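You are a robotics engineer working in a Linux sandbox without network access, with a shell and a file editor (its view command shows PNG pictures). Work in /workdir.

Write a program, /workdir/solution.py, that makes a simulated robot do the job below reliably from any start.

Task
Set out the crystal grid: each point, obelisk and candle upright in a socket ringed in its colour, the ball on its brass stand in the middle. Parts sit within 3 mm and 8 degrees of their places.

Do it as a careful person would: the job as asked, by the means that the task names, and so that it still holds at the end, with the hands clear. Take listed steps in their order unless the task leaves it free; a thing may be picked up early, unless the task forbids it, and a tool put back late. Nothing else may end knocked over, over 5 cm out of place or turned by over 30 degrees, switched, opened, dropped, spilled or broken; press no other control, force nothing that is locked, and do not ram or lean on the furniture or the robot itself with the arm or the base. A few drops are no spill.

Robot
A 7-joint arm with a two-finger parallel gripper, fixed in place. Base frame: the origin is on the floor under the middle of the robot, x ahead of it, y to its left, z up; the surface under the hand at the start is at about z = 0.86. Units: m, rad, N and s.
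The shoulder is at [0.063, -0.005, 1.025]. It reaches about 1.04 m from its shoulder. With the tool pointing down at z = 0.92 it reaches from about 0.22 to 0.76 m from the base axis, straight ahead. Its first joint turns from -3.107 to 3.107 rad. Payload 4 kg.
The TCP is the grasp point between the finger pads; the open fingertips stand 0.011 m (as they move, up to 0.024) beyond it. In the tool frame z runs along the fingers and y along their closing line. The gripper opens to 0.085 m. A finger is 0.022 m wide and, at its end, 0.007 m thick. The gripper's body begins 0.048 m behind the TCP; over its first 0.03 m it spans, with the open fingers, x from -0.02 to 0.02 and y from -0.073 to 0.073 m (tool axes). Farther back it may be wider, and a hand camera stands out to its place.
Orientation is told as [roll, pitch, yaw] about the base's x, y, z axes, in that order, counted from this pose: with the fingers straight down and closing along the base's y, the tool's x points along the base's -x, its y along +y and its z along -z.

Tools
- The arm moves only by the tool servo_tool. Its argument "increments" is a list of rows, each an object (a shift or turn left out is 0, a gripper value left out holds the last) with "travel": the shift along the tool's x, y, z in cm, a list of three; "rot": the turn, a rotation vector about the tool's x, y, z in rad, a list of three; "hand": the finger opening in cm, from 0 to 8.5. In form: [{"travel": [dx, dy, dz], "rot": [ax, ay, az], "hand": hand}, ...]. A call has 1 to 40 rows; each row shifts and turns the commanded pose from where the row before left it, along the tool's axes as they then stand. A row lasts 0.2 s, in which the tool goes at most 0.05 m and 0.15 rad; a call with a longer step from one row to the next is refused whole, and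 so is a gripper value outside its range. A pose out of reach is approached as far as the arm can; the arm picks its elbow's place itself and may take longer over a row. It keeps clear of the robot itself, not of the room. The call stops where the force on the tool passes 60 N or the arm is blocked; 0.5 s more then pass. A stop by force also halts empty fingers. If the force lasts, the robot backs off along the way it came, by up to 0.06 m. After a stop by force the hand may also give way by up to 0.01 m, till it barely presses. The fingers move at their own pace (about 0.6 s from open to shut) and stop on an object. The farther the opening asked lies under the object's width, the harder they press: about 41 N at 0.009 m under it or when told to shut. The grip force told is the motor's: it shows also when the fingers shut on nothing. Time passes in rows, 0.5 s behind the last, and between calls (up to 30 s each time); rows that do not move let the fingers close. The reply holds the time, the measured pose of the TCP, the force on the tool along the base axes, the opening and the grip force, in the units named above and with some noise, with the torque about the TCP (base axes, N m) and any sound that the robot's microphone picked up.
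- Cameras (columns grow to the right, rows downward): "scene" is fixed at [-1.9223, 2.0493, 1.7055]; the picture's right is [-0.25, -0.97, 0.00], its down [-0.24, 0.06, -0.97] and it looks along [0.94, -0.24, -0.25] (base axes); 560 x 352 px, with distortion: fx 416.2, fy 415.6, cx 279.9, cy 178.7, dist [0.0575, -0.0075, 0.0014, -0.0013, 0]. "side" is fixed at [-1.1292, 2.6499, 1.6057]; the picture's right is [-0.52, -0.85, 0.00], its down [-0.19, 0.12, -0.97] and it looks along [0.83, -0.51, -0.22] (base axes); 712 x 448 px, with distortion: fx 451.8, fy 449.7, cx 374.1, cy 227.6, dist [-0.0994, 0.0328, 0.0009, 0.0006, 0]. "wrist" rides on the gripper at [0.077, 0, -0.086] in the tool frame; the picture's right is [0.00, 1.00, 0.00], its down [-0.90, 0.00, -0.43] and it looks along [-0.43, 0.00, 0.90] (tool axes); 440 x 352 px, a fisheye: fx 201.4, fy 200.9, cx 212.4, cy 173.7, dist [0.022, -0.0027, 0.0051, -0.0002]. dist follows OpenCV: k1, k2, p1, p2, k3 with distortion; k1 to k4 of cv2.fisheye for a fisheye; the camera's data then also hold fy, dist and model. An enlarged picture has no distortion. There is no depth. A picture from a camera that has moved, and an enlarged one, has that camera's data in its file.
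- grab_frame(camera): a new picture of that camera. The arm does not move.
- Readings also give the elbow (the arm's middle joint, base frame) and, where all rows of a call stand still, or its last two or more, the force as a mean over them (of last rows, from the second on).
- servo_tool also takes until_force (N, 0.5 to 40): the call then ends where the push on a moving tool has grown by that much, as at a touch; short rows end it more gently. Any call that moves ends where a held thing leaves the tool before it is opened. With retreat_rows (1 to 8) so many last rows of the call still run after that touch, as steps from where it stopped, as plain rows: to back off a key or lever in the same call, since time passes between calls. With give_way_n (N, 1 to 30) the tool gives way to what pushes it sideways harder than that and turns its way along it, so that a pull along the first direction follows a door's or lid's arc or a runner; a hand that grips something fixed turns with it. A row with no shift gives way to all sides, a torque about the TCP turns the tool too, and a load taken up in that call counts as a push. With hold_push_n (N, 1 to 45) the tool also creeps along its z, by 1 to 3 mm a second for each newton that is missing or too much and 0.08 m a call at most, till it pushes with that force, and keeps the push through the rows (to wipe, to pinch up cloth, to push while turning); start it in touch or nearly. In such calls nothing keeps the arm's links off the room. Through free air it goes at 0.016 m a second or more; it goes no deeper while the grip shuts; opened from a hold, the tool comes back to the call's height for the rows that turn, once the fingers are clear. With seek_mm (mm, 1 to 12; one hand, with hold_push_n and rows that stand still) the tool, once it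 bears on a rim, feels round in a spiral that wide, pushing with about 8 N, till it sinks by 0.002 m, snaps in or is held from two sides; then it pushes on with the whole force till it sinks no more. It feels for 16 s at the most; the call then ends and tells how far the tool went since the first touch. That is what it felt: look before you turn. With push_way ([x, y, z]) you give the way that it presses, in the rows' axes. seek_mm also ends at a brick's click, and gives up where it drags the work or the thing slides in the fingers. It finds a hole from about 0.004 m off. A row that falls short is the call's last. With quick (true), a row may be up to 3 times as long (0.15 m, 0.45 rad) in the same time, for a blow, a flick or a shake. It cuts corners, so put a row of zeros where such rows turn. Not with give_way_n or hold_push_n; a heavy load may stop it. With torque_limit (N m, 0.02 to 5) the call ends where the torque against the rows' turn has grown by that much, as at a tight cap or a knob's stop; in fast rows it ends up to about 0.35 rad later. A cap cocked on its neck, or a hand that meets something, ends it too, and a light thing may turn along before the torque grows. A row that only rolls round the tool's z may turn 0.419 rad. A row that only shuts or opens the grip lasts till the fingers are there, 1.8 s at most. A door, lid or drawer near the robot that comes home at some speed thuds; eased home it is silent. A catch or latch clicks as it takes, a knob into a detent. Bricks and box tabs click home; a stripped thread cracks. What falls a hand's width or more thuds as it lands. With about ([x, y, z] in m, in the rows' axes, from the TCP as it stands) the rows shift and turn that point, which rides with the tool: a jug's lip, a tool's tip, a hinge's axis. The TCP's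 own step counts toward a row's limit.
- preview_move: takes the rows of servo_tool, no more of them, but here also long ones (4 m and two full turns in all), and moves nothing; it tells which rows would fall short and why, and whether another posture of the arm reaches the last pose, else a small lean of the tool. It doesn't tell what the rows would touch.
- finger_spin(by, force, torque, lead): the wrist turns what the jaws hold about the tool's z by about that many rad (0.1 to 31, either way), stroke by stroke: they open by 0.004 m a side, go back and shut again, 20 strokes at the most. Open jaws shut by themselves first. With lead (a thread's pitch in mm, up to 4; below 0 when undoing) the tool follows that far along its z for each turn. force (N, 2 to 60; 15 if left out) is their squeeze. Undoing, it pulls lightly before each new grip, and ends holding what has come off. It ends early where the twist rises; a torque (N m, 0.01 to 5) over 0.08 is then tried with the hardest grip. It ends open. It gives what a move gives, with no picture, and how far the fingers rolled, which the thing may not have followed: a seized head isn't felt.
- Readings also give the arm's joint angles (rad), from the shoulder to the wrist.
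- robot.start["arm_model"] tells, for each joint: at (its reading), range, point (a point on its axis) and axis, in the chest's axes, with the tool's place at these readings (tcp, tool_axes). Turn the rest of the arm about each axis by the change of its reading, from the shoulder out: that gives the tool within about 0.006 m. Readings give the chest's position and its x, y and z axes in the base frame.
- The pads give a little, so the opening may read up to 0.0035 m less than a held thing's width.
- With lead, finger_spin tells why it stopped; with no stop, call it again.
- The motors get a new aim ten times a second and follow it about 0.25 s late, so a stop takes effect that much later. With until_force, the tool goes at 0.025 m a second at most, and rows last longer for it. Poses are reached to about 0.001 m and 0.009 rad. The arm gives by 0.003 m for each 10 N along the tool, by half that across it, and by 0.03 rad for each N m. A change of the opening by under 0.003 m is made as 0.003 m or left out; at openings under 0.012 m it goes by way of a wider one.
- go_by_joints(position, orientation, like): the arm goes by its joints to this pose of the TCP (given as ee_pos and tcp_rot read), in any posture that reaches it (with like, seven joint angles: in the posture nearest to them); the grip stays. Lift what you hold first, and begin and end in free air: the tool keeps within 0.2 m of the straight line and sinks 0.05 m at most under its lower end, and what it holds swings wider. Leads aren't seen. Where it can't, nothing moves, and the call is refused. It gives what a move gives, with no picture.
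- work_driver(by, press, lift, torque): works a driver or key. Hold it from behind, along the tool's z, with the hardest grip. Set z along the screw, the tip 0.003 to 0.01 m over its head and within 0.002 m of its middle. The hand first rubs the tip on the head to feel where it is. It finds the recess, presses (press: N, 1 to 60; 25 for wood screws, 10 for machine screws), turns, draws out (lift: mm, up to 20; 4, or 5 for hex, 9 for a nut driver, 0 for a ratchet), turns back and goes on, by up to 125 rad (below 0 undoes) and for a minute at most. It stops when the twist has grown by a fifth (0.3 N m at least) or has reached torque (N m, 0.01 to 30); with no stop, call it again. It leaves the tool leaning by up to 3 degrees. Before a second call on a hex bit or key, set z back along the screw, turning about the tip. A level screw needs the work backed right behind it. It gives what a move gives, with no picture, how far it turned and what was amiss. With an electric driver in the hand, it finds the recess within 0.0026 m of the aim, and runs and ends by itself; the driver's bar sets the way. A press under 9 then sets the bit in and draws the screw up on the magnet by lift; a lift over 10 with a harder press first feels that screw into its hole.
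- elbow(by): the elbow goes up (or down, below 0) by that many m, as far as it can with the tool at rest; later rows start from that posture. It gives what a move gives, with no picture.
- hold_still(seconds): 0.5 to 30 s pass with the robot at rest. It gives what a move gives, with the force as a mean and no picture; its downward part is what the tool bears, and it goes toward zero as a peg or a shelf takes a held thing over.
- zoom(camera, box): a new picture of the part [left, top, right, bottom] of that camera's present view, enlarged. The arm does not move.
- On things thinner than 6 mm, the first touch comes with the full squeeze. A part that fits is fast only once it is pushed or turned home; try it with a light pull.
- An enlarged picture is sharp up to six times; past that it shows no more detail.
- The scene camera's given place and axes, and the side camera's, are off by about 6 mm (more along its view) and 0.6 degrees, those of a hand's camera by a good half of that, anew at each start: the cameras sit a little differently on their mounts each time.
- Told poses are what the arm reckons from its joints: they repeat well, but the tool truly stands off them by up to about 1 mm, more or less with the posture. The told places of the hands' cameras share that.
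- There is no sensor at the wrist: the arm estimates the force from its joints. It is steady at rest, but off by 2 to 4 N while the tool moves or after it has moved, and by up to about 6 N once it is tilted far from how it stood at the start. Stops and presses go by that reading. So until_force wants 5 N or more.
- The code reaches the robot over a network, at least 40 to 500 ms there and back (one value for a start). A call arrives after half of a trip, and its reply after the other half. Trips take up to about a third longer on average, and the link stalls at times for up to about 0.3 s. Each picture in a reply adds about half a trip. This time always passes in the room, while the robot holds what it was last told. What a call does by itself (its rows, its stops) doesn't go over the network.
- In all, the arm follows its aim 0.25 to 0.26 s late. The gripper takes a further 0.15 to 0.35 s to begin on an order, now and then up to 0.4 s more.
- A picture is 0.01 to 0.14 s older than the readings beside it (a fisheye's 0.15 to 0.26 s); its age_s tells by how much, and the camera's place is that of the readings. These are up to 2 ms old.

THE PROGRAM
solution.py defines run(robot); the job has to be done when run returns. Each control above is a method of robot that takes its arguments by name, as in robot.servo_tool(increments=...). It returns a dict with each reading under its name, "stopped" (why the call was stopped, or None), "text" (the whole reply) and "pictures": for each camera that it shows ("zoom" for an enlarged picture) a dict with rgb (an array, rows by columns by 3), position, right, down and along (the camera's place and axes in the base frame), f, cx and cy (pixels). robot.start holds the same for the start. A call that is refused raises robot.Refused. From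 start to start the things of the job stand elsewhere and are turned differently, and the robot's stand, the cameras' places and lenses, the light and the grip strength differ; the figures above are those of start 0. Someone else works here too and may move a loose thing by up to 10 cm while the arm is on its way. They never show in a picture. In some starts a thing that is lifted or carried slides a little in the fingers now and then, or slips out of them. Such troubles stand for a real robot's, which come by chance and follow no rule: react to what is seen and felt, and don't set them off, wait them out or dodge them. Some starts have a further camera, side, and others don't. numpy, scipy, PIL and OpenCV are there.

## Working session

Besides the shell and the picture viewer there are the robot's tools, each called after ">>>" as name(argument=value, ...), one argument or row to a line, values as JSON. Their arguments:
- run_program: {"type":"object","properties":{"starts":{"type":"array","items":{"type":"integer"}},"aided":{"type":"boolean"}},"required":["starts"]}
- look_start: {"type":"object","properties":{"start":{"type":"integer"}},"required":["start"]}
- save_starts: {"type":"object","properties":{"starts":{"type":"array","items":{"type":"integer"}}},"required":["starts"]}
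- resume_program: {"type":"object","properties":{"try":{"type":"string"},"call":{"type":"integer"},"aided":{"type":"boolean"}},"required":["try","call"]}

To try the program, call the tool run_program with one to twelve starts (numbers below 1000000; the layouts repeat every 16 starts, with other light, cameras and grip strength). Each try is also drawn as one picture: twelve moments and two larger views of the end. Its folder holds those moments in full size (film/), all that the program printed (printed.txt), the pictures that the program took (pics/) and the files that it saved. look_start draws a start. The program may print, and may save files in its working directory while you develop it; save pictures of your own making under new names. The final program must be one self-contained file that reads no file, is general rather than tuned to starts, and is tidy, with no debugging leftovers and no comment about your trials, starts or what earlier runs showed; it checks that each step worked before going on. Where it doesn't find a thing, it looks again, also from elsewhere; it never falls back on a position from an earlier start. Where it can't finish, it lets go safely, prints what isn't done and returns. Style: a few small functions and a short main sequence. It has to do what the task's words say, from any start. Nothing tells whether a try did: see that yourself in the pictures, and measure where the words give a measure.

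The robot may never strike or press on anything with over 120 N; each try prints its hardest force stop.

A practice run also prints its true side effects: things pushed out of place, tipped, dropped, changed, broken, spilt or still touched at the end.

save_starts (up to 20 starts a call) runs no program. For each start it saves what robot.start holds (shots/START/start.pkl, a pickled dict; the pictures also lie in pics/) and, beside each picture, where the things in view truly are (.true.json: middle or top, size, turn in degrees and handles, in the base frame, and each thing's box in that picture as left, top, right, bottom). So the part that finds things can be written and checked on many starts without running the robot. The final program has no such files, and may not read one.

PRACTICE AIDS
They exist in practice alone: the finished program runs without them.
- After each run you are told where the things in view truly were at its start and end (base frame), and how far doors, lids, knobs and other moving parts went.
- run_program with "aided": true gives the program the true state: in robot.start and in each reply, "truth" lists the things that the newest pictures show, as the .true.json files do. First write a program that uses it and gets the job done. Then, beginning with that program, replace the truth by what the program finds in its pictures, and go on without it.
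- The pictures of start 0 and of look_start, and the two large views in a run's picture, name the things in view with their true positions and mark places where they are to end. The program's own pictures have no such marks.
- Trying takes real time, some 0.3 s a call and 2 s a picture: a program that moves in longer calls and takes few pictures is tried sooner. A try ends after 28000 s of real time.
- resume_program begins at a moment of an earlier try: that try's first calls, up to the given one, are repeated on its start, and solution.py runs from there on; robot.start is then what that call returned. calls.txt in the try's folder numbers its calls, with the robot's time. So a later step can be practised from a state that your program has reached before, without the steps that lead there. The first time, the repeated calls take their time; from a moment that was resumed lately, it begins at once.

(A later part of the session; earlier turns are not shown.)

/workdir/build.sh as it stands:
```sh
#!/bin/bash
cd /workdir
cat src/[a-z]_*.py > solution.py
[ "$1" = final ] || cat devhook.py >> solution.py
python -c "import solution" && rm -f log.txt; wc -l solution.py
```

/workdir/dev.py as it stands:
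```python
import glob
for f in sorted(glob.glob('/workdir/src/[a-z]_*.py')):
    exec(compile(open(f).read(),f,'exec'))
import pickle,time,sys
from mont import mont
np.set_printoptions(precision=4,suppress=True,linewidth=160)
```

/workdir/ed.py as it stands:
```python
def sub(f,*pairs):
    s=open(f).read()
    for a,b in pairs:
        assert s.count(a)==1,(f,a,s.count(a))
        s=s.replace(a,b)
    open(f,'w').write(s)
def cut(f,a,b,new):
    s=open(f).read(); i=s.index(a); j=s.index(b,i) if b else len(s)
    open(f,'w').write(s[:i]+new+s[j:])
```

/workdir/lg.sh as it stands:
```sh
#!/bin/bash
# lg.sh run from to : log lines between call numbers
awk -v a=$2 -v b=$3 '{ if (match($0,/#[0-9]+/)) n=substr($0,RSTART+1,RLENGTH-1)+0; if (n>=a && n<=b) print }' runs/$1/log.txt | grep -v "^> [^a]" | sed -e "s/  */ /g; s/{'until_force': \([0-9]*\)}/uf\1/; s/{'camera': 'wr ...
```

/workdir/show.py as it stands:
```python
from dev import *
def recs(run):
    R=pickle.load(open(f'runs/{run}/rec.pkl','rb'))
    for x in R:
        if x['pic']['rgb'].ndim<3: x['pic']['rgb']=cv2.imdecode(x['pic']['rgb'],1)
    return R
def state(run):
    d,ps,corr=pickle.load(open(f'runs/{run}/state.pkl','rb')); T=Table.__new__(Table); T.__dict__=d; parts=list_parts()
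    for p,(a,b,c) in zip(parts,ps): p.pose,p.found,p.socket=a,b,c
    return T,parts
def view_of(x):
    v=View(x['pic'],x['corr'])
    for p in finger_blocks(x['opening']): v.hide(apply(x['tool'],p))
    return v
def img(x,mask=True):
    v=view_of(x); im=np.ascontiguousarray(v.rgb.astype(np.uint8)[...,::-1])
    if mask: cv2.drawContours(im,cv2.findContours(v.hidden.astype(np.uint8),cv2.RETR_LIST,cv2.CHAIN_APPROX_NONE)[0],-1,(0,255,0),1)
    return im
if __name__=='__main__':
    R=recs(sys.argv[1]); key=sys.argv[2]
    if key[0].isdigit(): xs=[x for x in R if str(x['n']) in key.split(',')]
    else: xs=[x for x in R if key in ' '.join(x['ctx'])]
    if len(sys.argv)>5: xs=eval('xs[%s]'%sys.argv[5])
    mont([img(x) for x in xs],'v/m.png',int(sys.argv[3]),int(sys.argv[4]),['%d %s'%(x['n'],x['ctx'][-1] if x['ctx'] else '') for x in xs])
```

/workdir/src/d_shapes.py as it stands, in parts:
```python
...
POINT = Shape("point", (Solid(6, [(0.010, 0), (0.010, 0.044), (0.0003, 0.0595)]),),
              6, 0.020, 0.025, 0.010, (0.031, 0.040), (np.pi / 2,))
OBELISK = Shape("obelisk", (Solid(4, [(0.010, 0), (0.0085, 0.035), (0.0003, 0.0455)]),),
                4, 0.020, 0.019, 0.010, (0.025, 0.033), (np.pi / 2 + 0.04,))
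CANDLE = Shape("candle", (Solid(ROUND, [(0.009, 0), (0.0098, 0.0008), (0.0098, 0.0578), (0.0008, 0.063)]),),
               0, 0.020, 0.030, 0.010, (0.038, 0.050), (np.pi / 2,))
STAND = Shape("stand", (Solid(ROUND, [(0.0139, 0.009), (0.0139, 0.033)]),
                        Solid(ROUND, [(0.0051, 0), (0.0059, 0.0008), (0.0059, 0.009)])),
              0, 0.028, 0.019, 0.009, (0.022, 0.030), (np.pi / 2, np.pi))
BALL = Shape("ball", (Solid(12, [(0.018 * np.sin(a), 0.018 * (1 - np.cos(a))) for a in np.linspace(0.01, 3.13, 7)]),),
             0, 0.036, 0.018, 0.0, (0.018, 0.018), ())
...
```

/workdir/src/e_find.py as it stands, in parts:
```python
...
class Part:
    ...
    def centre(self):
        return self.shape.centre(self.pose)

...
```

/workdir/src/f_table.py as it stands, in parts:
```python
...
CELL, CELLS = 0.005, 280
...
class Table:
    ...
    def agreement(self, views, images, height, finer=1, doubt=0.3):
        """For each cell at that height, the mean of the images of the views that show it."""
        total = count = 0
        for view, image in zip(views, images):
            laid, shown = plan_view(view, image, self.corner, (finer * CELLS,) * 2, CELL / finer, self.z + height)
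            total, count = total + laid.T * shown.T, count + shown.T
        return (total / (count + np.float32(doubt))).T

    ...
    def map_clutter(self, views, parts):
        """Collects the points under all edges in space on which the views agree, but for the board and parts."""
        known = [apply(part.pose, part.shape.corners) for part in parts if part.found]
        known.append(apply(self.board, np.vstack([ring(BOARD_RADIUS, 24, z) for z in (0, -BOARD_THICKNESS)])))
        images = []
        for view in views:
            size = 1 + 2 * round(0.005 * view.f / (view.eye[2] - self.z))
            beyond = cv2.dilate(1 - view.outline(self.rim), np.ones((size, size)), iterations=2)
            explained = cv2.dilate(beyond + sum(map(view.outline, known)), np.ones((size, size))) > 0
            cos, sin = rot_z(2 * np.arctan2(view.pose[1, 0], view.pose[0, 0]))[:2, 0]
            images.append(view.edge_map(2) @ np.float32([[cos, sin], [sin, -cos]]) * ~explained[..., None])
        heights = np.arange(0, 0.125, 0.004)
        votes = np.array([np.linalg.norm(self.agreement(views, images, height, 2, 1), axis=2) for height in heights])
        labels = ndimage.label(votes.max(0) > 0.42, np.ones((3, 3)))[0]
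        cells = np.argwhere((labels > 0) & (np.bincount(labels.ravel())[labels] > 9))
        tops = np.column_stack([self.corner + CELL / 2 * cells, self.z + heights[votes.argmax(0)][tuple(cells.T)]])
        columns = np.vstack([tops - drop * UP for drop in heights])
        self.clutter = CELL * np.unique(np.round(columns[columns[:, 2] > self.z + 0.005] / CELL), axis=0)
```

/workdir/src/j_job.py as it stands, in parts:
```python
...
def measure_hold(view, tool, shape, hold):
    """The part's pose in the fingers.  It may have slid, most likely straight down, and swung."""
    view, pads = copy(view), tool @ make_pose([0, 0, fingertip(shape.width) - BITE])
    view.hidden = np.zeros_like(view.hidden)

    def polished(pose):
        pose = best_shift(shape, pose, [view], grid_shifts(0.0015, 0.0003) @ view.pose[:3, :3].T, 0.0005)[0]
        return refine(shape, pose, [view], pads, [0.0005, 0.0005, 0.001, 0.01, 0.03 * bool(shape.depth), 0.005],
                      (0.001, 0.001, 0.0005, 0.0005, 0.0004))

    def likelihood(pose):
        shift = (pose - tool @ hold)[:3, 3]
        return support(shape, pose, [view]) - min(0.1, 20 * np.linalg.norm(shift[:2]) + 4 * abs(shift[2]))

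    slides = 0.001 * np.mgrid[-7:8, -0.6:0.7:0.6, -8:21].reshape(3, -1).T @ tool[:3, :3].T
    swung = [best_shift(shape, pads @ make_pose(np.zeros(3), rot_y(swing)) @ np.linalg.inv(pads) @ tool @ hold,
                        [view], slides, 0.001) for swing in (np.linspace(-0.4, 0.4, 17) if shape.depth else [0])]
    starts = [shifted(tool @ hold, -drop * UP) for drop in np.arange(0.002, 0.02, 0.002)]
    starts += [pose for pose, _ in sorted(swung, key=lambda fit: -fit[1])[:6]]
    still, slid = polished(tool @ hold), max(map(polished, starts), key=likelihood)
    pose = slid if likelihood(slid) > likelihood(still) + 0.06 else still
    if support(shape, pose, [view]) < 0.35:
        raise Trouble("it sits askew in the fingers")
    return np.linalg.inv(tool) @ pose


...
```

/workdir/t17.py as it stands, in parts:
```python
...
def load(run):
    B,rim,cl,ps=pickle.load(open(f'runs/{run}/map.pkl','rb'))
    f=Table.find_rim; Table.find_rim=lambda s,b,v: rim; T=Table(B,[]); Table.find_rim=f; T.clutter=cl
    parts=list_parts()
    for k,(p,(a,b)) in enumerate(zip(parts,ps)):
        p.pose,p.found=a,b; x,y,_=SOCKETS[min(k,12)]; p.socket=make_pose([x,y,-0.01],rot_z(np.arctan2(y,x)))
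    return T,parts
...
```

View /workdir/v/m.png

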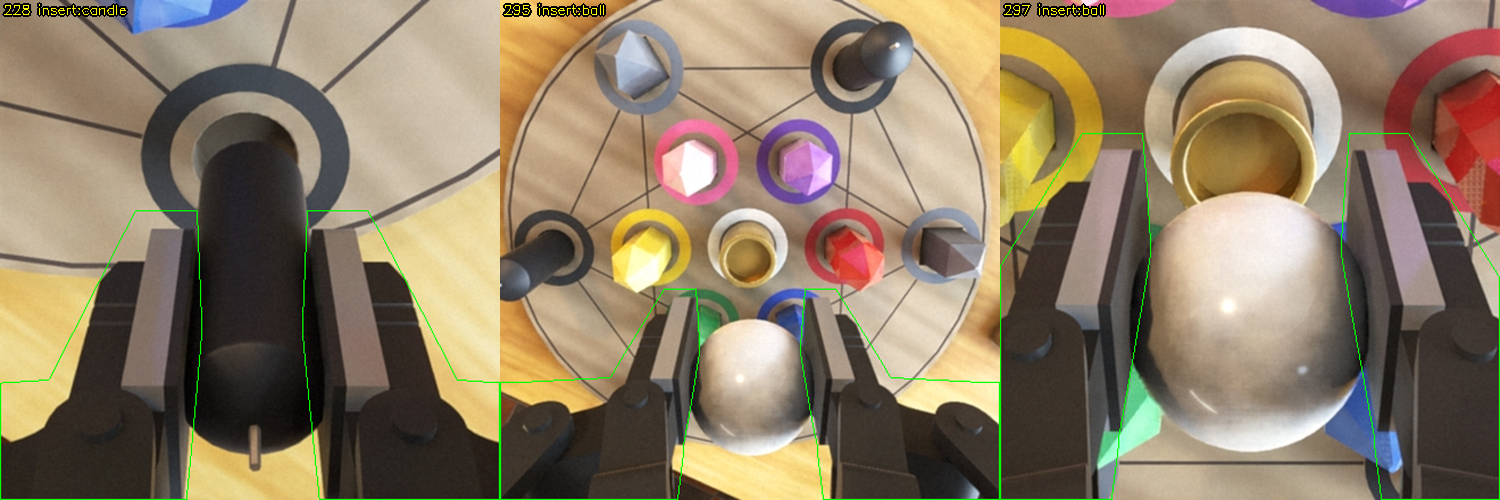

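```bash
cd /workdir && cat t19.py; python - <<'E'
from ed import *
sub('src/j_job.py',("np.mgrid[-7:8, -0.6:0.7:0.6, -8:21]","np.mgrid[-11:12, -0.6:0.7:0.6, -16:21]"))
sub('src/f_table.py',
('''        votes = np.array([np.linalg.norm(self.agreement(views, images, height, 2, 1), axis=2) for height in heights])
        labels = ndimage.label(votes.max(0) > 0.42, np.ones((3, 3)))[0]
''','''        votes, levels = np.zeros((2, 2 * CELLS, 2 * CELLS))
        for height in heights:
            vote = np.linalg.norm(self.agreement(views, images, height, 2, 1), axis=2)
            votes, levels = np.maximum(votes, vote), np.where(vote > votes, height, levels)
        labels = ndimage.label(votes > 0.42, np.ones((3, 3)))[0]
'''),
("self.z + heights[votes.argmax(0)][tuple(cells.T)]","self.z + levels[tuple(cells.T)]"))
E
python t35.py 020_start87 | tail -2
cat > t36.py <<'E'
from show import *
import glob
SH={s.name:s for s in (POINT,OBELISK,CANDLE,STAND,BALL)}
for f in sorted(sum((glob.glob(f'runs/{a}*/rec.pkl') for a in sys.argv[1:]),[])):
    for x in pickle.load(open(f,'rb')):
        if 'hold0' in x:
            x['pic']['rgb']=cv2.imdecode(x['pic']['rgb'],1); v=view_of(x)
            try: h=measure_hold(v,x['tool'],SH[x['shape']],x['hold0'])
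            except Trouble as e: print(f,x['n'],e); continue
            d=1000*(h-x['hold0'])[:3,3]; o=1000*(x['hold1']-x['hold0'])[:3,3]
            if max(np.linalg.norm(d),np.linalg.norm(o))>1.8: print(f[5:-8],x['n'],x['shape'],d.round(1),'was',o.round(1))
E
python t36.py 020 019; ./lg.sh 020_start31 222 236;  ./lg.sh 020_start20 326 337
```

```text
from show import *
SH={s.name:s for s in (POINT,OBELISK,CANDLE,STAND,BALL)}
rng=np.random.default_rng(0); res={}
for run in sys.argv[1:]:
    for x in recs(run):
        if 'shape' not in x: continue
        sh=SH[x['shape']]; v=view_of(x); v.hidden*=0; t=time.time()
        h=measure_hold(v,x['tool'],sh,x['hold0']); f=support(sh,x['tool']@h,[v]); t=time.time()-t
        pads=make_pose([0,0,0.013]); d=np.r_[rng.uniform(-.002,.002),0,-rng.uniform(0.001,.012),0,rng.uniform(-.2,.2)*(sh is not BALL),0]
        try: h2=measure_hold(v,x['tool'],sh,pads@step_pose(d)@np.linalg.inv(pads)@x['hold0'])
        except Trouble: h2=h*0
        try: h3=measure_hold(v,x['tool'],sh,np.linalg.inv(x['tool'])@shifted(x['tool']@x['hold0'],-d[2]*UP))
        except Trouble: h3=h*0
        lat=lambda a: 1000*np.linalg.norm((x['tool']@a-x['tool']@h)[:2,3])
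        res.setdefault(sh.name,[]).append(np.r_[f,1000*(h-x['hold0'])[:3,3],np.degrees(turn_between(np.linalg.inv(h),np.linalg.inv(x['hold0'])))[:2],lat(h3),lat(h2)])
        if f<.5 or res[sh.name][-1][-2]>1.5 or abs(res[sh.name][-1][1:4]).max()>1.3: print(run,x['n'],sh.name,res[sh.name][-1].round(2),d.round(3),round(support(sh,x['tool']@h2,[v]),2))
for k,r in res.items(): r=np.array(r); print(k,len(r),'min fit %.2f'%r[:,0].min(),r.mean(0).round(2),r.std(0).round(2))
print(t)
clutter 414 now 356 41.1s
26142
020_start20 331 candle [-0.7 -0.2  2.7] was [-0.7 -0.2  2.7]
020_start21 161 point [ 1.4 -0.4  1.6] was [ 1.4 -0.4  1.6]
020_start31 228 candle [-0.7 -0.   3.4] was [-0.7 -0.   3.4]
020_start31 297 ball [ -4.9   0.4 -12. ] was [-7.5  0.2 -8.3]
 #222 t382 servo n4 uf10 p [575.7 384.5 910.9] err [ 0.71 -1.1 -1.08] F [-0.1 0.1 1.8] open 38.4 g 0.0 q1 0.50 
 #223 t384 servo n1 0 p [575.7 384.6 911. ] err [ 0.71 -1. -0.98] F [0.1 0. 1.6] open 19.6 g 39.3 q1 0.50 
< pick_up 0.0s 
 #224 t386 servo n6 p [ 575.8 385.4 1014.3] err [ 0.81 -0.2 -1.7 ] F [-0.4 0. 0.4] open 19.6 g 38.2 q1 0.55 
 #225 t390 servo n19 p [ 593.7 -40. 1015.4] err [ 0.4 -0.25 -0.6 ] F [ 0.9 -0.2 1. ] open 19.6 g 38.6 q1 -0.27 
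 #226 zoom box [87, 0, 287, 200]}
 board d[ 0.89 -1.41 0.44] yaw -0.07 fit 0.86
 #227 t394 servo n4 uf10 p [594.7 -42.1 942.2] err [ 0.61 -1.01 -0.44] F [ 0.8 -0.6 1.5] open 19.6 g 39.3 q1 -0.28 
 #228 zoom box [157, 146, 269, 258]}
< measure_hold 0.2s candle dfoot [-0.68 -0.03 3.41] drot [0.3 0.92 0. ] fit 0.62 0.70 SLID
 board d[ 1.53 -0.53 0.97] yaw -0.80 fit 0.95
 #229 t395 servo n1 uf13 p [595.9 -40. 940.5] err [ 0.5 -0.4 -0.51] F [-0.9 -0.2 2. ] open 19.6 g 38.6 q1 -0.26 
 #230 t396 servo n1 uf13 p [595.2 -39.5 937.7] err [ 0.45 -0.46 -0.31] F [0.4 0.1 2.1] open 19.6 g 38.5 q1 -0.26 
 #231 t398 servo n14 uf13 p [595.4 -39.7 932.5] err [ 0.59 -0.71 14.49] F [0.5 1. 2.2] open 19.6 g 39.1 q1 -0.26 row 11: FORCE
 #232 t400 servo n10 uf13 p [595. -39.8 932.4] err [ 0.19 -0.81 14.39] F [0.6 0.4 1.6] open 19.6 g 39.0 q1 -0.26 row 7: FORCE
 #233 t404 servo n2 {'hold_push_n': 12, 'seek_mm': 3, 'push_way': [np.float64(0.009999833334166666), np.float64(-0.00999933334666654), np.float64(0.9999000033332889)]} p [595.3 -40.4 923.4] 
 TEXT mean force: [-1.67, 0.4, 7.59] | the tool went since the first touch: [0.0003, -0.0006, -0.0088] | row 2: it sank and bears again, or is held from two sides; the commanded pose is now 
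< lower_into 0.0s candle True foot [ 0.06 -0.65 -1.61]
 #234 t405 servo n1 3.16 p [595.3 -40.4 923.4] err [0. 0. 0.] F [0.2 0.9 1.3] open 31.6 g 0.0 q1 -0.26 
 #235 t406 servo n4 p [595.6 -40.4 988.6] err [0.3 0. 0.12] F [ 0.4 -1.2 2.1] open 31.6 g 0.0 q1 -0.26 
 #236 zoom box [156, 115, 268, 227]}
 board d[-1.61 0.45 -0.9 ] yaw 0.90 fit 0.95
< is_seated 0.0s candle True n1 0.76 [0.8 0.36 0. ] 0.3
< insert 0.5s 
< advance 0.8s 
> advance:candle
< choose_move 0.1s cost 0.60 w 20 tilt 10/10 q[-0.48 0.5 0. 1.67 0.01 0.8 -0.05] goalq[ 0.07 0.9 0. 0.85 0.02 1.21 -0.12] goalz 1.0
 #326 t734 servo n1 0 p [597.6 430.3 910.9] err [ 1.24 0.39 -0.54] F [-0.9 0.6 0.1] open 19.7 g 34.5 q1 0.64 
< pick_up 0.0s 
 #327 t736 servo n6 p [ 596.9 430.4 1015.5] err [ 0.54 0.49 -0.4 ] F [-1. 0.5 0.1] open 19.7 g 34.8 q1 0.65 
 #328 t740 servo n17 p [ 532. 65.9 1015.2] err [-0.86 0.84 -0.7 ] F [0.2 1.3 0. ] open 19.7 g 34.8 q1 -0.05 
 #329 zoom box [90, 0, 290, 200]}
 board d[ 0.08 0.12 -0.49] yaw -0.00 fit 0.85
 #330 t744 servo n4 uf10 p [532.7 66.3 942.8] err [-0.24 1.11 0.06] F [ 0.1 -0.8 0.1] open 19.7 g 34.8 q1 -0.05 
 #331 zoom box [157, 146, 269, 258]}
< measure_hold 0.2s candle dfoot [-0.69 -0.19 2.68] drot [0.05 0.21 0.01] fit 0.67 0.76 SLID
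 board d[-0.21 0.58 0.79] yaw 0.09 fit 0.95
 #332 t746 servo n1 uf13 p [533.2 66.7 940.1] err [-0.05 0.77 -0.19] F [-0.5 -0.9 0. ] open 19.7 g 34.8 q1 -0.05 
 #333 t747 servo n1 uf13 p [532.9 66.5 937. ] err [-0.17 1.33 -0.29] F [-0.6 -0.8 0.6] open 19.7 g 34.7 q1 -0.05 
 #334 t751 servo n14 uf13 p [532.8 65.2 923.5] err [-0.32 0.68 6.21] F [-2. 0.1 11. ] open 19.7 g 34.8 q1 -0.03 
< lower_into 0.0s candle True foot [-0.15 -0.65 -0.78]
 #335 t753 servo n1 3.17 p [532.6 65.2 923.4] err [-0.2 0. -0.1] F [0.6 0.2 0.4] open 31.6 g 0.2 q1 -0.03 
 #336 t754 servo n4 p [533.2 65.3 984. ] err [ 0.4 0.1 -5.55] F [ 0.2 1.3 -1.7] open 31.6 g 0.0 q1 -0.03 
 #337 zoom box [156, 126, 268, 238]}
 board d[ 0.36 -0.55 -0.51] yaw -0.04 fit 0.95
< is_seated 0.0s candle True n1 0.74 [-0.01 -0.01 0. ] 0.5
< insert 0.5s 
< advance 0.7s 
> advance:candle
< choose_move 0.2s cost 0.13 w 20 tilt 0/0 q[-0.31 0.48 0. 1.69 -0. 0.97 0.05] goalq[ 0.27 0.91 0. 0.82 -0. 1.41 -0.17] goalz 1.0
```

```bash
cd /workdir && cat > t37.py <<'E'
from show import *
import glob,json
truth={}
for L in range(16):
    ts=[]
    for f in glob.glob(f'shots/{L}/pics/*.true.json'):
        j=json.load(open(f)); ts+=j if isinstance(j,list) else j['things']
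    truth[L]=ts
for f in sorted(glob.glob('runs/*/state.pkl')):
    run=f.split('/')[1]
    if int(run[:3])<int(sys.argv[1]): continue
    T,parts=state(run); L=int(run.split('start')[1])%16; out=[]
    for p in parts:
        if p.pose is None: out.append(p.name+' none'); continue
        d=min([np.linalg.norm(p.centre[:2]-t['centre'][:2]) for t in truth[L] if p.name in t['name']] or [9])
        if d>.005: out.append('%s %.3f %s'%(p.name,d,p.centre))
    print(run,out)
E
python t37.py 10
```

```text
014_start10 []
014_start4 []
014_start5 ['amethyst point 9.000 [0.6384 0.3859 0.8851]']
014_start7 []
014_start8 []
014_start9 []
015_start11 []
015_start12 ['amethyst point none', 'rose quartz point none', 'citrine point none', 'aventurine point none', 'sodalite point none', 'jasper point none', 'obelisk none', 'obelisk none', 'obelisk none', 'candle 0.008 [ 0.0042 -0.5595  0.8842]', 'candle none', 'candle none', 'stand 0.008 [ 0.2559 -0.6017  0.8732]']
015_start13 []
015_start14 []
015_start15 []
016_start12 []
016_start16 []
016_start17 []
016_start18 []
016_start19 ['stand 9.000 [ 0.6576 -0.2253  0.8793]']
016_start22 []
017_start1 []
017_start4 []
018_start2 []
018_start3 ['stand 9.000 [ 0.6576 -0.2259  0.8791]']
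018_start6 []
019_start23 []
019_start39 ['stand none']
019_start55 []
019_start71 ['stand 0.006 [ 0.5501 -0.0694  0.8723]']
020_start20 []
020_start21 ['amethyst point 9.000 [0.639  0.3844 0.8852]']
020_start24 []
020_start25 []
020_start27 []
020_start28 []
020_start29 []
020_start30 []
020_start31 []
020_start87 []
```

```bash
cd /workdir && ./build.sh; df -h /workdir | tail -1; du -sh runs; (nohup sh -c 'for i in $(seq 1 400); do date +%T; free -m | sed -n 2p; sleep 3; done' > v/mem.txt 2>&1 &)
```

```text
1604 solution.py
/dev/vda        252G  3.5G   78G   5% /
2.1G	runs
```

>>> run_program(
  starts=[32,33,34,35,36,37,38,42],
)

```text
start 32: the program ran to its end; ended at 631 s after 318 calls; force stops 0; side effects: none; picture: runs/021_start32/film.png
truly, at the start (base frame, m): amethyst point middle [0.365, 0.489, 0.89], turned -30.0 degrees; rose quartz point middle [0.462, 0.078, 0.89], turned 34.0 degrees; citrine point middle [0.315, 0.393, 0.89], turned -89.0 degrees; aventurine point middle [0.563, 0.069, 0.89], turned 96.0 degrees; sodalite point middle [0.334, 0.526, 0.89], turned 66.0 degrees; jasper point middle [0.416, 0.047, 0.89], turned 62.0 degrees; spell candle middle [0.192, 0.422, 0.891], turned 50.0 degrees; agate obelisk middle [0.526, 0.414, 0.883], turned -141.0 degrees; spell candle middle [0.555, 0.286, 0.891], turned -49.0 degrees; agate obelisk middle [0.129, 0.374, 0.883], turned 49.0 degrees; spell candle middle [0.597, 0.009, 0.891], turned 58.0 degrees; ball stand middle [0.633, 0.065, 0.876], turned -59.0 degrees; crystal ball middle [0.545, -0.115, 0.878], turned 126.0 degrees; grid board middle [0.387, 0.236, 0.87], turned -48.0 degrees; stand block middle [0.541, 0.126, 0.867], turned -48.0 degrees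; black salt jar lid middle [0.642, 0.238, 0.942], turned -59.0 degrees
truly, at the end (base frame, m): amethyst point middle [0.426, 0.272, 0.9], turned -138.0 degrees; rose quartz point middle [0.376, 0.287, 0.9], turned 42.0 degrees; citrine point middle [0.337, 0.253, 0.9], turned -138.0 degrees; aventurine point middle [0.348, 0.202, 0.9], turned -138.0 degrees; sodalite point middle [0.397, 0.186, 0.9], turned -18.0 degrees; jasper point middle [0.436, 0.221, 0.9], turned 102.0 degrees; agate obelisk middle [0.31, 0.167, 0.893], turned 132.0 degrees; spell candle middle [0.409, 0.135, 0.901], turned 47.0 degrees; agate obelisk middle [0.365, 0.339, 0.893], turned -78.0 degrees; spell candle middle [0.464, 0.307, 0.901], turned -7.0 degrees; agate obelisk middle [0.486, 0.205, 0.893], turned -18.0 degrees; spell candle middle [0.288, 0.268, 0.901], turned 26.0 degrees; ball stand middle [0.387, 0.237, 0.887], turned -61.0 degrees; crystal ball middle [0.387, 0.237, 0.918], turned 169.0 degrees; grid board middle [0.387, 0.237, 0.87], turned -48.0 degrees; black salt jar lid middle [0.642, 0.238, 0.942], turned -59.0 degrees
truly, parts that move: cauldron handle turns from 0 (shut) to 207 (open) degrees: -0 at the start, -0 to -0 on the way, -0 at the end
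The crystal grid is set out.

start 33: the program ran to its end; ended at 685 s after 314 calls; force stops 0; side effects: none; picture: runs/021_start33/film.png
truly, at the start (base frame, m): amethyst point middle [0.77, 0.164, 0.89], turned 3.0 degrees; rose quartz point middle [0.627, -0.283, 0.89], turned -101.0 degrees; citrine point middle [0.587, 0.222, 0.89], turned -180.0 degrees; aventurine point middle [0.555, -0.301, 0.89], turned -108.0 degrees; sodalite point middle [0.472, 0.279, 0.89], turned 28.0 degrees; jasper point middle [0.566, -0.371, 0.89], turned 41.0 degrees; agate obelisk middle [0.666, -0.13, 0.883], turned -106.0 degrees; spell candle middle [0.477, 0.37, 0.891], turned 37.0 degrees; agate obelisk middle [0.535, 0.216, 0.883], turned -127.0 degrees; spell candle middle [0.523, -0.164, 0.891], turned -120.0 degrees; agate obelisk middle [0.699, 0.209, 0.883], turned 151.0 degrees; spell candle middle [0.474, -0.184, 0.891], turned -73.0 degrees; ball stand middle [0.789, -0.018, 0.876], turned 58.0 degrees; crystal ball middle [0.49, -0.311, 0.878], turned -178.0 degrees; cork ring middle [0.529, -0.213, 0.864], turned -89.0 degrees
truly, at the end (base frame, m): amethyst point middle [0.616, 0.045, 0.9], turned 2.0 degrees; rose quartz point middle [0.589, 0.089, 0.9], turned -119.0 degrees; citrine point middle [0.537, 0.087, 0.9], turned -179.0 degrees; aventurine point middle [0.511, 0.042, 0.9], turned -59.0 degrees; sodalite point middle [0.539, -0.003, 0.9], turned -58.0 degrees; jasper point middle [0.591, -0.002, 0.9], turned 1.0 degrees; agate obelisk middle [0.613, 0.135, 0.893], turned -29.0 degrees; spell candle middle [0.514, -0.048, 0.901], turned 38.0 degrees; agate obelisk middle [0.46, 0.041, 0.893], turned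 -179.0 degrees; spell candle middle [0.667, 0.045, 0.901], turned -88.0 degrees; agate obelisk middle [0.618, -0.046, 0.893], turned 32.0 degrees; spell candle middle [0.509, 0.131, 0.901], turned -116.0 degrees; ball stand middle [0.564, 0.043, 0.887], turned 120.0 degrees; crystal ball middle [0.564, 0.043, 0.918], turned -117.0 degrees; grid board middle [0.564, 0.043, 0.87], turned -89.0 degrees; stand block middle [0.608, -0.141, 0.867], turned -89.0 degrees
truly, parts that move: cauldron handle turns from 0 (shut) to 207 (open) degrees: -0 at the start, -0 to -0 on the way, -0 at the end
The crystal grid is set out.

start 34: the program ran to its end; ended at 558 s after 307 calls; force stops 0; side effects: none; picture: runs/021_start34/film.png
truly, at the start (base frame, m): amethyst point middle [0.362, 0.63, 0.89], turned -136.0 degrees; rose quartz point middle [0.495, 0.091, 0.89], turned 158.0 degrees; citrine point middle [0.456, 0.484, 0.89], turned -133.0 degrees; aventurine point middle [0.456, -0.033, 0.89], turned -33.0 degrees; sodalite point middle [0.551, 0.52, 0.89], turned -21.0 degrees; jasper point middle [0.563, 0.047, 0.89], turned -83.0 degrees; agate obelisk middle [0.532, -0.061, 0.883], turned 79.0 degrees; spell candle middle [0.506, 0.459, 0.891], turned 56.0 degrees; agate obelisk middle [0.555, 0.461, 0.883], turned 82.0 degrees; spell candle middle [0.572, -0.133, 0.891], turned -173.0 degrees; agate obelisk middle [0.626, 0.625, 0.883], turned 50.0 degrees; spell candle middle [0.466, -0.088, 0.891], turned -126.0 degrees; ball stand middle [0.622, -0.032, 0.876], turned -54.0 degrees; crystal ball middle [0.441, 0.074, 0.878], turned 59.0 degrees; cork ring middle [0.519, 0.02, 0.864], turned -82.0 degrees; stand block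 middle [0.588, 0.1, 0.867], turned -82.0 degrees
truly, at the end (base frame, m): amethyst point middle [0.574, 0.285, 0.9], turned -172.0 degrees; rose quartz point middle [0.542, 0.326, 0.9], turned 128.0 degrees; citrine point middle [0.49, 0.318, 0.9], turned 128.0 degrees; aventurine point middle [0.471, 0.271, 0.9], turned 68.0 degrees; sodalite point middle [0.502, 0.23, 0.9], turned 8.0 degrees; jasper point middle [0.554, 0.237, 0.9], turned -112.0 degrees; agate obelisk middle [0.587, 0.196, 0.893], turned 38.0 degrees; spell candle middle [0.484, 0.181, 0.901], turned 63.0 degrees; agate obelisk middle [0.562, 0.374, 0.893], turned 159.0 degrees; spell candle middle [0.458, 0.36, 0.901], turned -165.0 degrees; agate obelisk middle [0.419, 0.264, 0.893], turned 8.0 degrees; spell candle middle [0.626, 0.293, 0.901], turned -88.0 degrees; ball stand middle [0.522, 0.278, 0.887], turned -16.0 degrees; crystal ball middle [0.522, 0.278, 0.918], turned 127.0 degrees; grid board middle [0.522, 0.278, 0.87], turned -82.0 degrees; stand block middle [0.588, 0.1, 0.867], turned -82.0 degrees
truly, parts that move: cauldron handle turns from 0 (shut) to 207 (open) degrees: -0 at the start, -0 to -0 on the way, -0 at the end
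The crystal grid is set out.

start 35: the program ran to its end; ended at 549 s after 313 calls; force stops 0; side effects: none; picture: runs/021_start35/film.png
truly, at the start (base frame, m): amethyst point middle [0.529, 0.31, 0.89], turned 158.0 degrees; rose quartz point middle [0.411, -0.353, 0.89], turned -92.0 degrees; citrine point middle [0.55, 0.182, 0.89], turned -169.0 degrees; aventurine point middle [0.46, -0.345, 0.89], turned -15.0 degrees; sodalite point middle [0.636, 0.186, 0.89], turned -71.0 degrees; jasper point middle [0.608, -0.319, 0.89], turned -76.0 degrees; agate obelisk middle [0.515, -0.22, 0.883], turned 4.0 degrees; spell candle middle [0.6, 0.146, 0.891], turned -143.0 degrees; agate obelisk middle [0.593, 0.225, 0.883], turned 23.0 degrees; spell candle middle [0.504, -0.173, 0.891], turned -102.0 degrees; agate obelisk middle [0.743, 0.044, 0.883], turned 137.0 degrees; spell candle middle [0.562, -0.262, 0.891], turned 176.0 degrees; crystal ball middle [0.429, -0.284, 0.878], turned -111.0 degrees; grid board middle [0.559, -0.011, 0.87], turned -95.0 degrees; cork ring middle [0.498, -0.262, 0.864], turned -95.0 degrees; stand block middle [0.583, -0.199, 0.867], turned -95.0 degrees
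truly, at the end (base frame, m): amethyst point middle [0.611, -0.015, 0.9], turned 175.0 degrees; rose quartz point middle [0.59, 0.031, 0.9], turned -125.0 degrees; citrine point middle [0.538, 0.036, 0.9], turned -125.0 degrees; aventurine point middle [0.508, -0.007, 0.9], turned 55.0 degrees; sodalite point middle [0.53, -0.054, 0.9], turned 175.0 degrees; jasper point middle [0.582, -0.058, 0.9], turned -5.0 degrees; agate obelisk middle [0.603, -0.106, 0.893], turned -65.0 degrees; spell candle middle [0.664, -0.02, 0.901], turned -163.0 degrees; agate obelisk middle [0.619, 0.074, 0.893], turned 145.0 degrees; spell candle middle [0.516, 0.083, 0.901], turned -106.0 degrees; agate obelisk middle [0.456, -0.002, 0.893], turned 85.0 degrees; spell candle middle [0.5, -0.096, 0.901], turned -69.0 degrees; crystal ball middle [0.559, -0.011, 0.918], turned -57.0 degrees; grid board middle [0.56, -0.011, 0.87], turned -95.0 degrees; stand block middle [0.583, -0.199, 0.867], turned -95.0 degrees; black salt jar lid middle [0.734, -0.197, 0.942], turned -106.0 degrees
truly, parts that move: cauldron handle turns from 0 (shut) to 207 (open) degrees: -0 at the start, -0 to -0 on the way, -0 at the end
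The crystal grid is set out.

start 36: the program ran to its end; ended at 528 s after 312 calls; force stops 0; side effects: none; picture: runs/021_start36/film.png
truly, at the start (base frame, m): amethyst point middle [0.494, 0.382, 0.89], turned 180.0 degrees; rose quartz point middle [0.667, -0.221, 0.89], turned -16.0 degrees; citrine point middle [0.55, 0.382, 0.89], turned 175.0 degrees; aventurine point middle [0.599, -0.232, 0.89], turned -96.0 degrees; sodalite point middle [0.533, 0.455, 0.89], turned -125.0 degrees; jasper point middle [0.556, -0.037, 0.89], turned 47.0 degrees; agate obelisk middle [0.498, -0.041, 0.883], turned -6.0 degrees; spell candle middle [0.597, 0.431, 0.891], turned -178.0 degrees; agate obelisk middle [0.741, 0.31, 0.883], turned 54.0 degrees; spell candle middle [0.798, 0.082, 0.891], turned 112.0 degrees; agate obelisk middle [0.647, 0.385, 0.883], turned 128.0 degrees; spell candle middle [0.492, -0.14, 0.891], turned 17.0 degrees; ball stand middle [0.56, -0.118, 0.876], turned 170.0 degrees; crystal ball middle [0.647, -0.124, 0.878], turned -149.0 degrees; grid board middle [0.576, 0.161, 0.87], turned -85.0 degrees; cork ring middle [0.56, -0.097, 0.864], turned -85.0 degrees
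truly, at the end (base frame, m): amethyst point middle [0.629, 0.166, 0.9], turned -175.0 degrees; rose quartz point middle [0.598, 0.208, 0.9], turned -54.0 degrees; citrine point middle [0.546, 0.203, 0.9], turned -175.0 degrees; aventurine point middle [0.524, 0.156, 0.9], turned -55.0 degrees; sodalite point middle [0.555, 0.114, 0.9], turned -175.0 degrees; jasper point middle [0.607, 0.119, 0.9], turned 66.0 degrees; agate obelisk middle [0.473, 0.151, 0.893], turned 5.0 degrees; spell candle middle [0.68, 0.171, 0.901], turned 142.0 degrees; agate obelisk middle [0.62, 0.256, 0.893], turned 65.0 degrees; spell candle middle [0.533, 0.066, 0.901], turned -153.0 degrees; agate obelisk middle [0.637, 0.076, 0.893], turned 36.0 degrees; spell candle middle [0.516, 0.246, 0.901], turned 7.0 degrees; ball stand middle [0.576, 0.16, 0.887], turned -65.0 degrees; crystal ball middle [0.576, 0.16, 0.918], turned -39.0 degrees; grid board middle [0.576, 0.161, 0.87], turned -85.0 degrees; stand block middle [0.633, -0.02, 0.867], turned -85.0 degrees
truly, parts that move: cauldron handle turns from 0 (shut) to 207 (open) degrees: -0 at the start, -0 to -0 on the way, -0 at the end
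The crystal grid is set out.

start 37: the program ran to its end; ended at 536 s after 311 calls; force stops 0; side effects: none; picture: runs/021_start37/film.png
truly, at the start (base frame, m): amethyst point middle [0.639, 0.385, 0.89], turned -13.0 degrees; rose quartz point middle [0.682, -0.054, 0.89], turned 15.0 degrees; citrine point middle [0.61, 0.436, 0.89], turned 99.0 degrees; aventurine point middle [0.523, 0.001, 0.89], turned -135.0 degrees; sodalite point middle [0.663, 0.432, 0.89], turned -113.0 degrees; jasper point middle [0.501, -0.066, 0.89], turned 115.0 degrees; agate obelisk middle [0.591, -0.112, 0.883], turned 103.0 degrees; spell candle middle [0.535, 0.587, 0.891], turned -155.0 degrees; agate obelisk middle [0.513, 0.406, 0.883], turned -112.0 degrees; spell candle middle [0.608, -0.158, 0.891], turned -180.0 degrees; agate obelisk middle [0.569, 0.474, 0.883], turned 77.0 degrees; spell candle middle [0.608, -0.215, 0.891], turned 7.0 degrees; ball stand middle [0.584, 0.014, 0.876], turned -160.0 degrees; crystal ball middle [0.671, -0.212, 0.878], turned -134.0 degrees; cork ring middle [0.581, -0.051, 0.864], turned -89.0 degrees; stand block middle [0.66, 0.02, 0.867], turned -89.0 degrees
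truly, at the end (base frame, m): amethyst point middle [0.67, 0.205, 0.9], turned -59.0 degrees; rose quartz point middle [0.644, 0.25, 0.9], turned 60.0 degrees; citrine point middle [0.592, 0.25, 0.9], turned 121.0 degrees; aventurine point middle [0.567, 0.204, 0.9], turned -120.0 degrees; sodalite point middle [0.592, 0.159, 0.9], turned -59.0 degrees; jasper point middle [0.645, 0.16, 0.9], turned -180.0 degrees; agate obelisk middle [0.672, 0.116, 0.893], turned 120.0 degrees; spell candle middle [0.567, 0.114, 0.901], turned -154.0 degrees; agate obelisk middle [0.669, 0.295, 0.893], turned -120.0 degrees; spell candle middle [0.565, 0.294, 0.901], turned -75.0 degrees; agate obelisk middle [0.515, 0.204, 0.893], turned 1.0 degrees; spell candle middle [0.722, 0.206, 0.901], turned 83.0 degrees; ball stand middle [0.618, 0.205, 0.887], turned -144.0 degrees; crystal ball middle [0.618, 0.205, 0.918], turned -178.0 degrees; grid board middle [0.618, 0.205, 0.87], turned -89.0 degrees; stand block middle [0.66, 0.02, 0.867], turned -89.0 degrees
truly, parts that move: cauldron handle turns from 0 (shut) to 207 (open) degrees: -0 at the start, -0 to -0 on the way, -0 at the end
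The crystal grid is set out.

start 38: the program ran to its end; ended at 535 s after 312 calls; force stops 0; side effects: none; picture: runs/021_start38/film.png
truly, at the start (base frame, m): amethyst point middle [0.642, 0.325, 0.89], turned -153.0 degrees; rose quartz point middle [0.676, -0.225, 0.89], turned 50.0 degrees; aventurine point middle [0.702, -0.3, 0.89], turned -48.0 degrees; sodalite point middle [0.458, 0.291, 0.89], turned -177.0 degrees; jasper point middle [0.528, -0.296, 0.89], turned 88.0 degrees; agate obelisk middle [0.628, -0.297, 0.883], turned -21.0 degrees; spell candle middle [0.782, 0.236, 0.891], turned -103.0 degrees; agate obelisk middle [0.593, 0.352, 0.883], turned 39.0 degrees; spell candle middle [0.487, -0.216, 0.891], turned -109.0 degrees; agate obelisk middle [0.436, 0.392, 0.883], turned 70.0 degrees; spell candle middle [0.588, -0.235, 0.891], turned 139.0 degrees; ball stand middle [0.65, -0.148, 0.876], turned 44.0 degrees; crystal ball middle [0.532, -0.095, 0.878], turned -51.0 degrees; cork ring middle [0.576, -0.16, 0.864], turned -84.0 degrees; stand block middle [0.648, -0.083, 0.867], turned -84.0 degrees; grid board middle [0.59, 0.097, 0.87], turned -84.0 degrees
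truly, at the end (base frame, m): amethyst point middle [0.642, 0.103, 0.9], turned -114.0 degrees; rose quartz point middle [0.611, 0.145, 0.9], turned 66.0 degrees; citrine point middle [0.56, 0.14, 0.9], turned -174.0 degrees; aventurine point middle [0.538, 0.092, 0.9], turned 6.0 degrees; sodalite point middle [0.568, 0.05, 0.9], turned 126.0 degrees; jasper point middle [0.62, 0.056, 0.9], turned 126.0 degrees; agate obelisk middle [0.651, 0.013, 0.893], turned -54.0 degrees; spell candle middle [0.693, 0.107, 0.901], turned -111.0 degrees; agate obelisk middle [0.487, 0.087, 0.893], turned 6.0 degrees; spell candle middle [0.529, 0.181, 0.901], turned -118.0 degrees; agate obelisk middle [0.632, 0.193, 0.893], turned 66.0 degrees; spell candle middle [0.548, 0.003, 0.901], turned -141.0 degrees; ball stand middle [0.59, 0.097, 0.887], turned 170.0 degrees; crystal ball middle [0.59, 0.097, 0.918], turned -27.0 degrees; grid board middle [0.59, 0.097, 0.87], turned -84.0 degrees; stand block middle [0.648, -0.083, 0.867], turned -84.0 degrees
truly, parts that move: cauldron handle turns from 0 (shut) to 207 (open) degrees: -0 at the start, -0 to -0 on the way, -0 at the end
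The crystal grid is set out.

start 42: the program ran to its end; ended at 694 s after 410 calls; force stops 0; side effects: none; picture: runs/021_start42/film.png
truly, at the start (base frame, m): amethyst point middle [0.632, 0.416, 0.89], turned -30.0 degrees; rose quartz point middle [0.768, -0.123, 0.89], turned 134.0 degrees; citrine point middle [0.66, 0.281, 0.89], turned -77.0 degrees; aventurine point middle [0.65, -0.285, 0.89], turned -48.0 degrees; sodalite point middle [0.607, 0.32, 0.89], turned -139.0 degrees; jasper point middle [0.613, -0.338, 0.89], turned 103.0 degrees; agate obelisk middle [0.569, -0.118, 0.883], turned -81.0 degrees; spell candle middle [0.814, 0.186, 0.891], turned -167.0 degrees; agate obelisk middle [0.565, 0.393, 0.883], turned 11.0 degrees; spell candle middle [0.571, -0.162, 0.891], turned -160.0 degrees; agate obelisk middle [0.505, 0.319, 0.883], turned -64.0 degrees; spell candle middle [0.584, -0.289, 0.891], turned 142.0 degrees; ball stand middle [0.633, -0.093, 0.876], turned -23.0 degrees; crystal ball middle [0.749, -0.201, 0.878], turned -26.0 degrees; cork ring middle [0.63, -0.171, 0.864], turned -87.0 degrees; stand block middle [0.706, -0.097, 0.867], turned -87.0 degrees
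truly, at the end (base frame, m): amethyst point middle [0.708, 0.089, 0.9], turned -57.0 degrees; rose quartz point middle [0.679, 0.132, 0.9], turned 123.0 degrees; citrine point middle [0.628, 0.13, 0.9], turned -117.0 degrees; aventurine point middle [0.605, 0.083, 0.9], turned -57.0 degrees; sodalite point middle [0.632, 0.04, 0.9], turned -177.0 degrees; jasper point middle [0.685, 0.043, 0.9], turned 63.0 degrees; agate obelisk middle [0.553, 0.08, 0.893], turned -177.0 degrees; spell candle middle [0.759, 0.092, 0.901], turned -179.0 degrees; agate obelisk middle [0.713, -0.002, 0.893], turned -57.0 degrees; spell candle middle [0.609, -0.007, 0.901], turned -126.0 degrees; agate obelisk middle [0.704, 0.179, 0.893], turned -27.0 degrees; spell candle middle [0.6, 0.174, 0.901], turned 129.0 degrees; ball stand middle [0.657, 0.086, 0.887], turned -5.0 degrees; crystal ball middle [0.657, 0.086, 0.918], turned -8.0 degrees; grid board middle [0.656, 0.086, 0.87], turned -87.0 degrees; stand block middle [0.706, -0.097, 0.867], turned -87.0 degrees
truly, parts that move: cauldron handle turns from 0 (shut) to 207 (open) degrees: -0 at the start, -0 to -0 on the way, -0 at the end
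obelisk: it slipped out of the fingers
obelisk: it is not to be seen
The crystal grid is set out.
```

```bash
cd /workdir && python sm.py 021; grep Mem v/mem.txt | sort -k3 -n | tail -1
```

```text
021_start32 {'sight': 0.64, 'close': 0.82, 'board': 0.83, 'hold': 0.68, 'seat1': 0.76, 'seat3': 0.42}
     #79 
     #210 obel seek [-0.0003, -0.0002, -0.0089]
021_start33 {'sight': 0.6, 'close': 0.76, 'board': 0.83, 'hold': 0.61, 'seat1': 0.68, 'seat3': 0.39}
021_start34 {'sight': 0.6, 'close': 0.75, 'board': 0.82, 'hold': 0.62, 'seat1': 0.7, 'seat3': 0.41}
     #278 stand dfoot [0.12 0.53 2.39] drot [0.02 1.77 0. ] fit 0.65 0.83 SLID
021_start35 {'sight': 0.64, 'close': 0.79, 'board': 0.83, 'hold': 0.65, 'seat1': 0.69, 'seat3': 0.4}
021_start36 {'sight': 0.6, 'close': 0.78, 'board': 0.78, 'hold': 0.67, 'seat1': 0.72, 'seat3': 0.43}
021_start37 {'sight': 0.52, 'close': 0.74, 'board': 0.82, 'hold': 0.61, 'seat1': 0.63, 'seat3': 0.42}
021_start38 {'sight': 0.53, 'close': 0.69, 'board': 0.82, 'hold': 0.66, 'seat1': 0.72, 'seat3': 0.38}
021_start42 {'sight': 0.41, 'close': 0.59, 'board': 0.66, 'hold': 0.72, 'seat1': 0.69, 'seat3': 0.37}
     #178 obel insert it slipped out of the fingers 
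     #189 sight 0.36 obelisk MISSING 0.33
     #251 sight 0.36 obelisk MISSING 0.35
     #251 obel search it is not to be seen 
     #385 sight 0.36 obel [704. 180. 900.] 0.41
     #395 obelisk dfoot [-4.74 0.28 10.91] drot [-0.5 0.76 0.02] fit 0.49 0.78 SLID
Mem:            3984        3221         399          13         589         763
```

```bash
cd /workdir && ./lg.sh 021_start42 174 180; ./lg.sh 021_start42 385 402; ./lg.sh 021_start32 79 79 400; python show.py 021_start42 177,181,183,185,187,189,387,395 4 440
```

```text
 #174 t301 servo n1 0 p [503.6 319.1 902. ] err [1. 0.48 0.38] F [-0.3 -0.5 -2.1] open 18.4 g 43.0 q1 0.52 
< pick_up 0.0s 
 #175 t303 servo n6 p [ 503.8 318.9 1008.5] err [1.2 0.28 1.49] F [ 0.2 -0.7 -1.1] open 18.4 g 43.0 q1 0.51 
 #176 t306 servo n11 p [ 702.7 178.6 1007.2] err [ 0.96 -0.4 0.2 ] F [-0.4 1. -2.9] open 18.4 g 43.2 q1 0.10 
 #177 zoom box [109, 143, 309, 343]}
 board d[ 0.47 -1.16 1.14] yaw -0.11 fit 0.84
 #178 t309 servo n4 uf10 p [703.1 177.8 947.4] err [ 0.72 0.04 13.58] F [-0.1 -0.8 -1.4] open 0.0 g 34.5 q1 0.08 row 4: the held thing left the tool
 TEXT row 4: the held thing left the tool; the commanded pose is now the measured one
! TROUBLE insert it slipped out of the fingers 
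! TROUBLE advance it slipped out of the fingers 
< free_hand 0.0s 
> advance:obelisk
 #179 t310 servo n3 p [703. 178.5 990.8] err [-0.1 0.7 -0.72] F [ 0.2 -0.4 -2. ] open 0.0 g 34.2 q1 0.10 
 #180 t312 servo n10 8.5 p [ 658.9 209.6 1058. ] err [ 0.66 -0.19 0.47] F [ 2.3 -1. -2. ] open 85.2 g 0.1 q1 0.26 
 #385 zoom box [111, 11, 311, 211]}
 sight 0.5 obelisk MISSING 0.41
 sight 0.5 obelisk MISSING 0.41
 sight 0.36 obel [704. 180. 900.] 0.41
< find_parts 22.7s 
< search 22.9s 
< choose_move 0.0s cost 0.88 w 20 tilt 10/10 q[ 0.21 0.88 0. 0.9 -0.15 1.26 0.96] goalq[ 0.21 0.88 0. 0.93 -0.14 1.22 0.94] goalz 1.0
 #386 t663 servo n11 5.0 p [ 696.1 164.5 1009.8] err [ 0.16 0.92 -0.45] F [-1.5 0.5 -2.9] open 50.0 g 0.2 q1 0.07 
 #387 zoom box [174, 121, 246, 193]}
< close_look 0.1s obelisk merit 0.59 
< choose_move 0.0s cost 0.87 w 20 tilt 10/10 q[ 0.21 0.89 0. 0.89 -0.14 1.26 0.93] goalq[ 0.21 0.88 0. 0.93 -0.14 1.22 0.94] goalz 1.0
 #388 t664 servo n3 3.8 p [704.4 180. 987.9] err [ 0.26 1.22 -0.54] F [-0.3 0.3 -1.2] open 38.1 g 0.0 q1 0.10 
 #389 t667 servo n4 uf10 p [704. 179.3 920.7] err [-0.14 0.52 -0.92] F [ 0.1 -1.6 -3.1] open 38.1 g 0.0 q1 0.08 
 #390 t668 servo n1 0 p [704.1 180.3 920.9] err [-0.04 1.52 -0.72] F [ 0. -1. -2.] open 17.7 g 43.4 q1 0.09 
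< pick_up 0.0s 
 #391 t670 servo n5 p [ 704.2 179.5 1005.5] err [ 0.06 0.72 -0.4 ] F [-0.5 -1.4 -3.7] open 17.7 g 42.9 q1 0.11 
 #392 t671 servo n3 p [ 702.7 178.4 1006.2] err [0.21 0.8 0.3 ] F [ 1.1 -0.5 -2.3] open 17.7 g 42.0 q1 0.11 
 #393 zoom box [110, 145, 310, 345]}
 board d[ 0.43 0.51 -0.79] yaw 0.01 fit 0.83
 #394 t675 servo n4 uf10 p [702.6 178.6 932. ] err [-0.29 0.47 -0.5 ] F [ 0. -0.8 -1.1] open 17.7 g 42.9 q1 0.09 
 #395 zoom box [152, 150, 264, 262]}
< measure_hold 0.3s obelisk dfoot [-4.74 0.28 10.91] drot [-0.5 0.76 0.02] fit 0.49 0.78 SLID
 board d[0.05 0.16 1.06] yaw 0.03 fit 0.93
 #396 t676 servo n1 uf13 p [703.8 182.3 938.1] err [-0.81 0.96 -1.01] F [ 0.9 -1.1 -2.8] open 17.7 g 43.0 q1 0.10 
 #397 t677 servo n1 uf13 p [705.3 180.9 935.4] err [-0.37 0.84 -0.71] F [ 0.5 0.6 -2.7] open 17.7 g 42.9 q1 0.10 
 #398 t680 servo n14 uf13 p [705.3 180.5 928.9] err [ 0.07 0.32 12.79] F [ 0. -0.3 -2.6] open 17.7 g 42.8 q1 0.10 row 12: FORCE
 #399 t682 servo n9 uf13 p [704.7 181.1 920.8] err [-0.53 0.92 4.69] F [-0.8 -2. 3.6] open 17.7 g 43.0 q1 0.10 
< lower_into 0.0s obelisk True foot [-0.11 -0.35 -2.3 ]
 #400 t684 servo n1 2.97 p [704.5 181.1 920.7] err [-0.2 0. -0.1] F [ 0.1 -2. -0.7] open 29.2 g 0.1 q1 0.10 
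 #401 t685 servo n4 p [704.7 180.7 986.7] err [ 0. -0.4 -4.5] F [ 0.2 -0.5 -1.6] open 29.2 g 0.0 q1 0.12 
 #402 zoom box [153, 121, 265, 233]}
 board d[-0.31 -0.11 -2.25] yaw -0.01 fit 0.94
< is_seated 0.0s obelisk True n1 0.83 [ 0.07 -0.03 0. ] 0.1
< insert 0.6s 
< advance 23.6s 
 #79 zoom box [110, 13, 310, 213]}
 sight 0.5 amet [364. 489. 886.] 0.72; rose [461. 78. 886.] 0.64; citr [315. 393. 886.] 0.68; aven [563. 69. 886.] 0.68; soda [334. 525. 886.] 0.74; jasp [416. 46. 886.] 0.65; obel [129. 373. 880.] 0.76; obel [526. 414. 880.] 0.75; obel [689. -23. 880.] 0.69; cand [192. 422. 891.] 0.86; cand [554. 286. 891.] 0.86; cand [596. 9. 891.] 0.82; stan [633. 65. 880.] 0.71; ball [ 545. -115. 879.] 0.78
< find_parts 21.4s 
< survey 39.6s 25659
> advance:amethyst point
< choose_move 0.1s cost 0.26 w 20 tilt 0/0 q[ 1.01 0.74 0. 1.22 -0. 1.18 1.05] goalq[ 0.64 0.48 0. 1.68 -0. 0.99 -0.42] goalz 1.0
```

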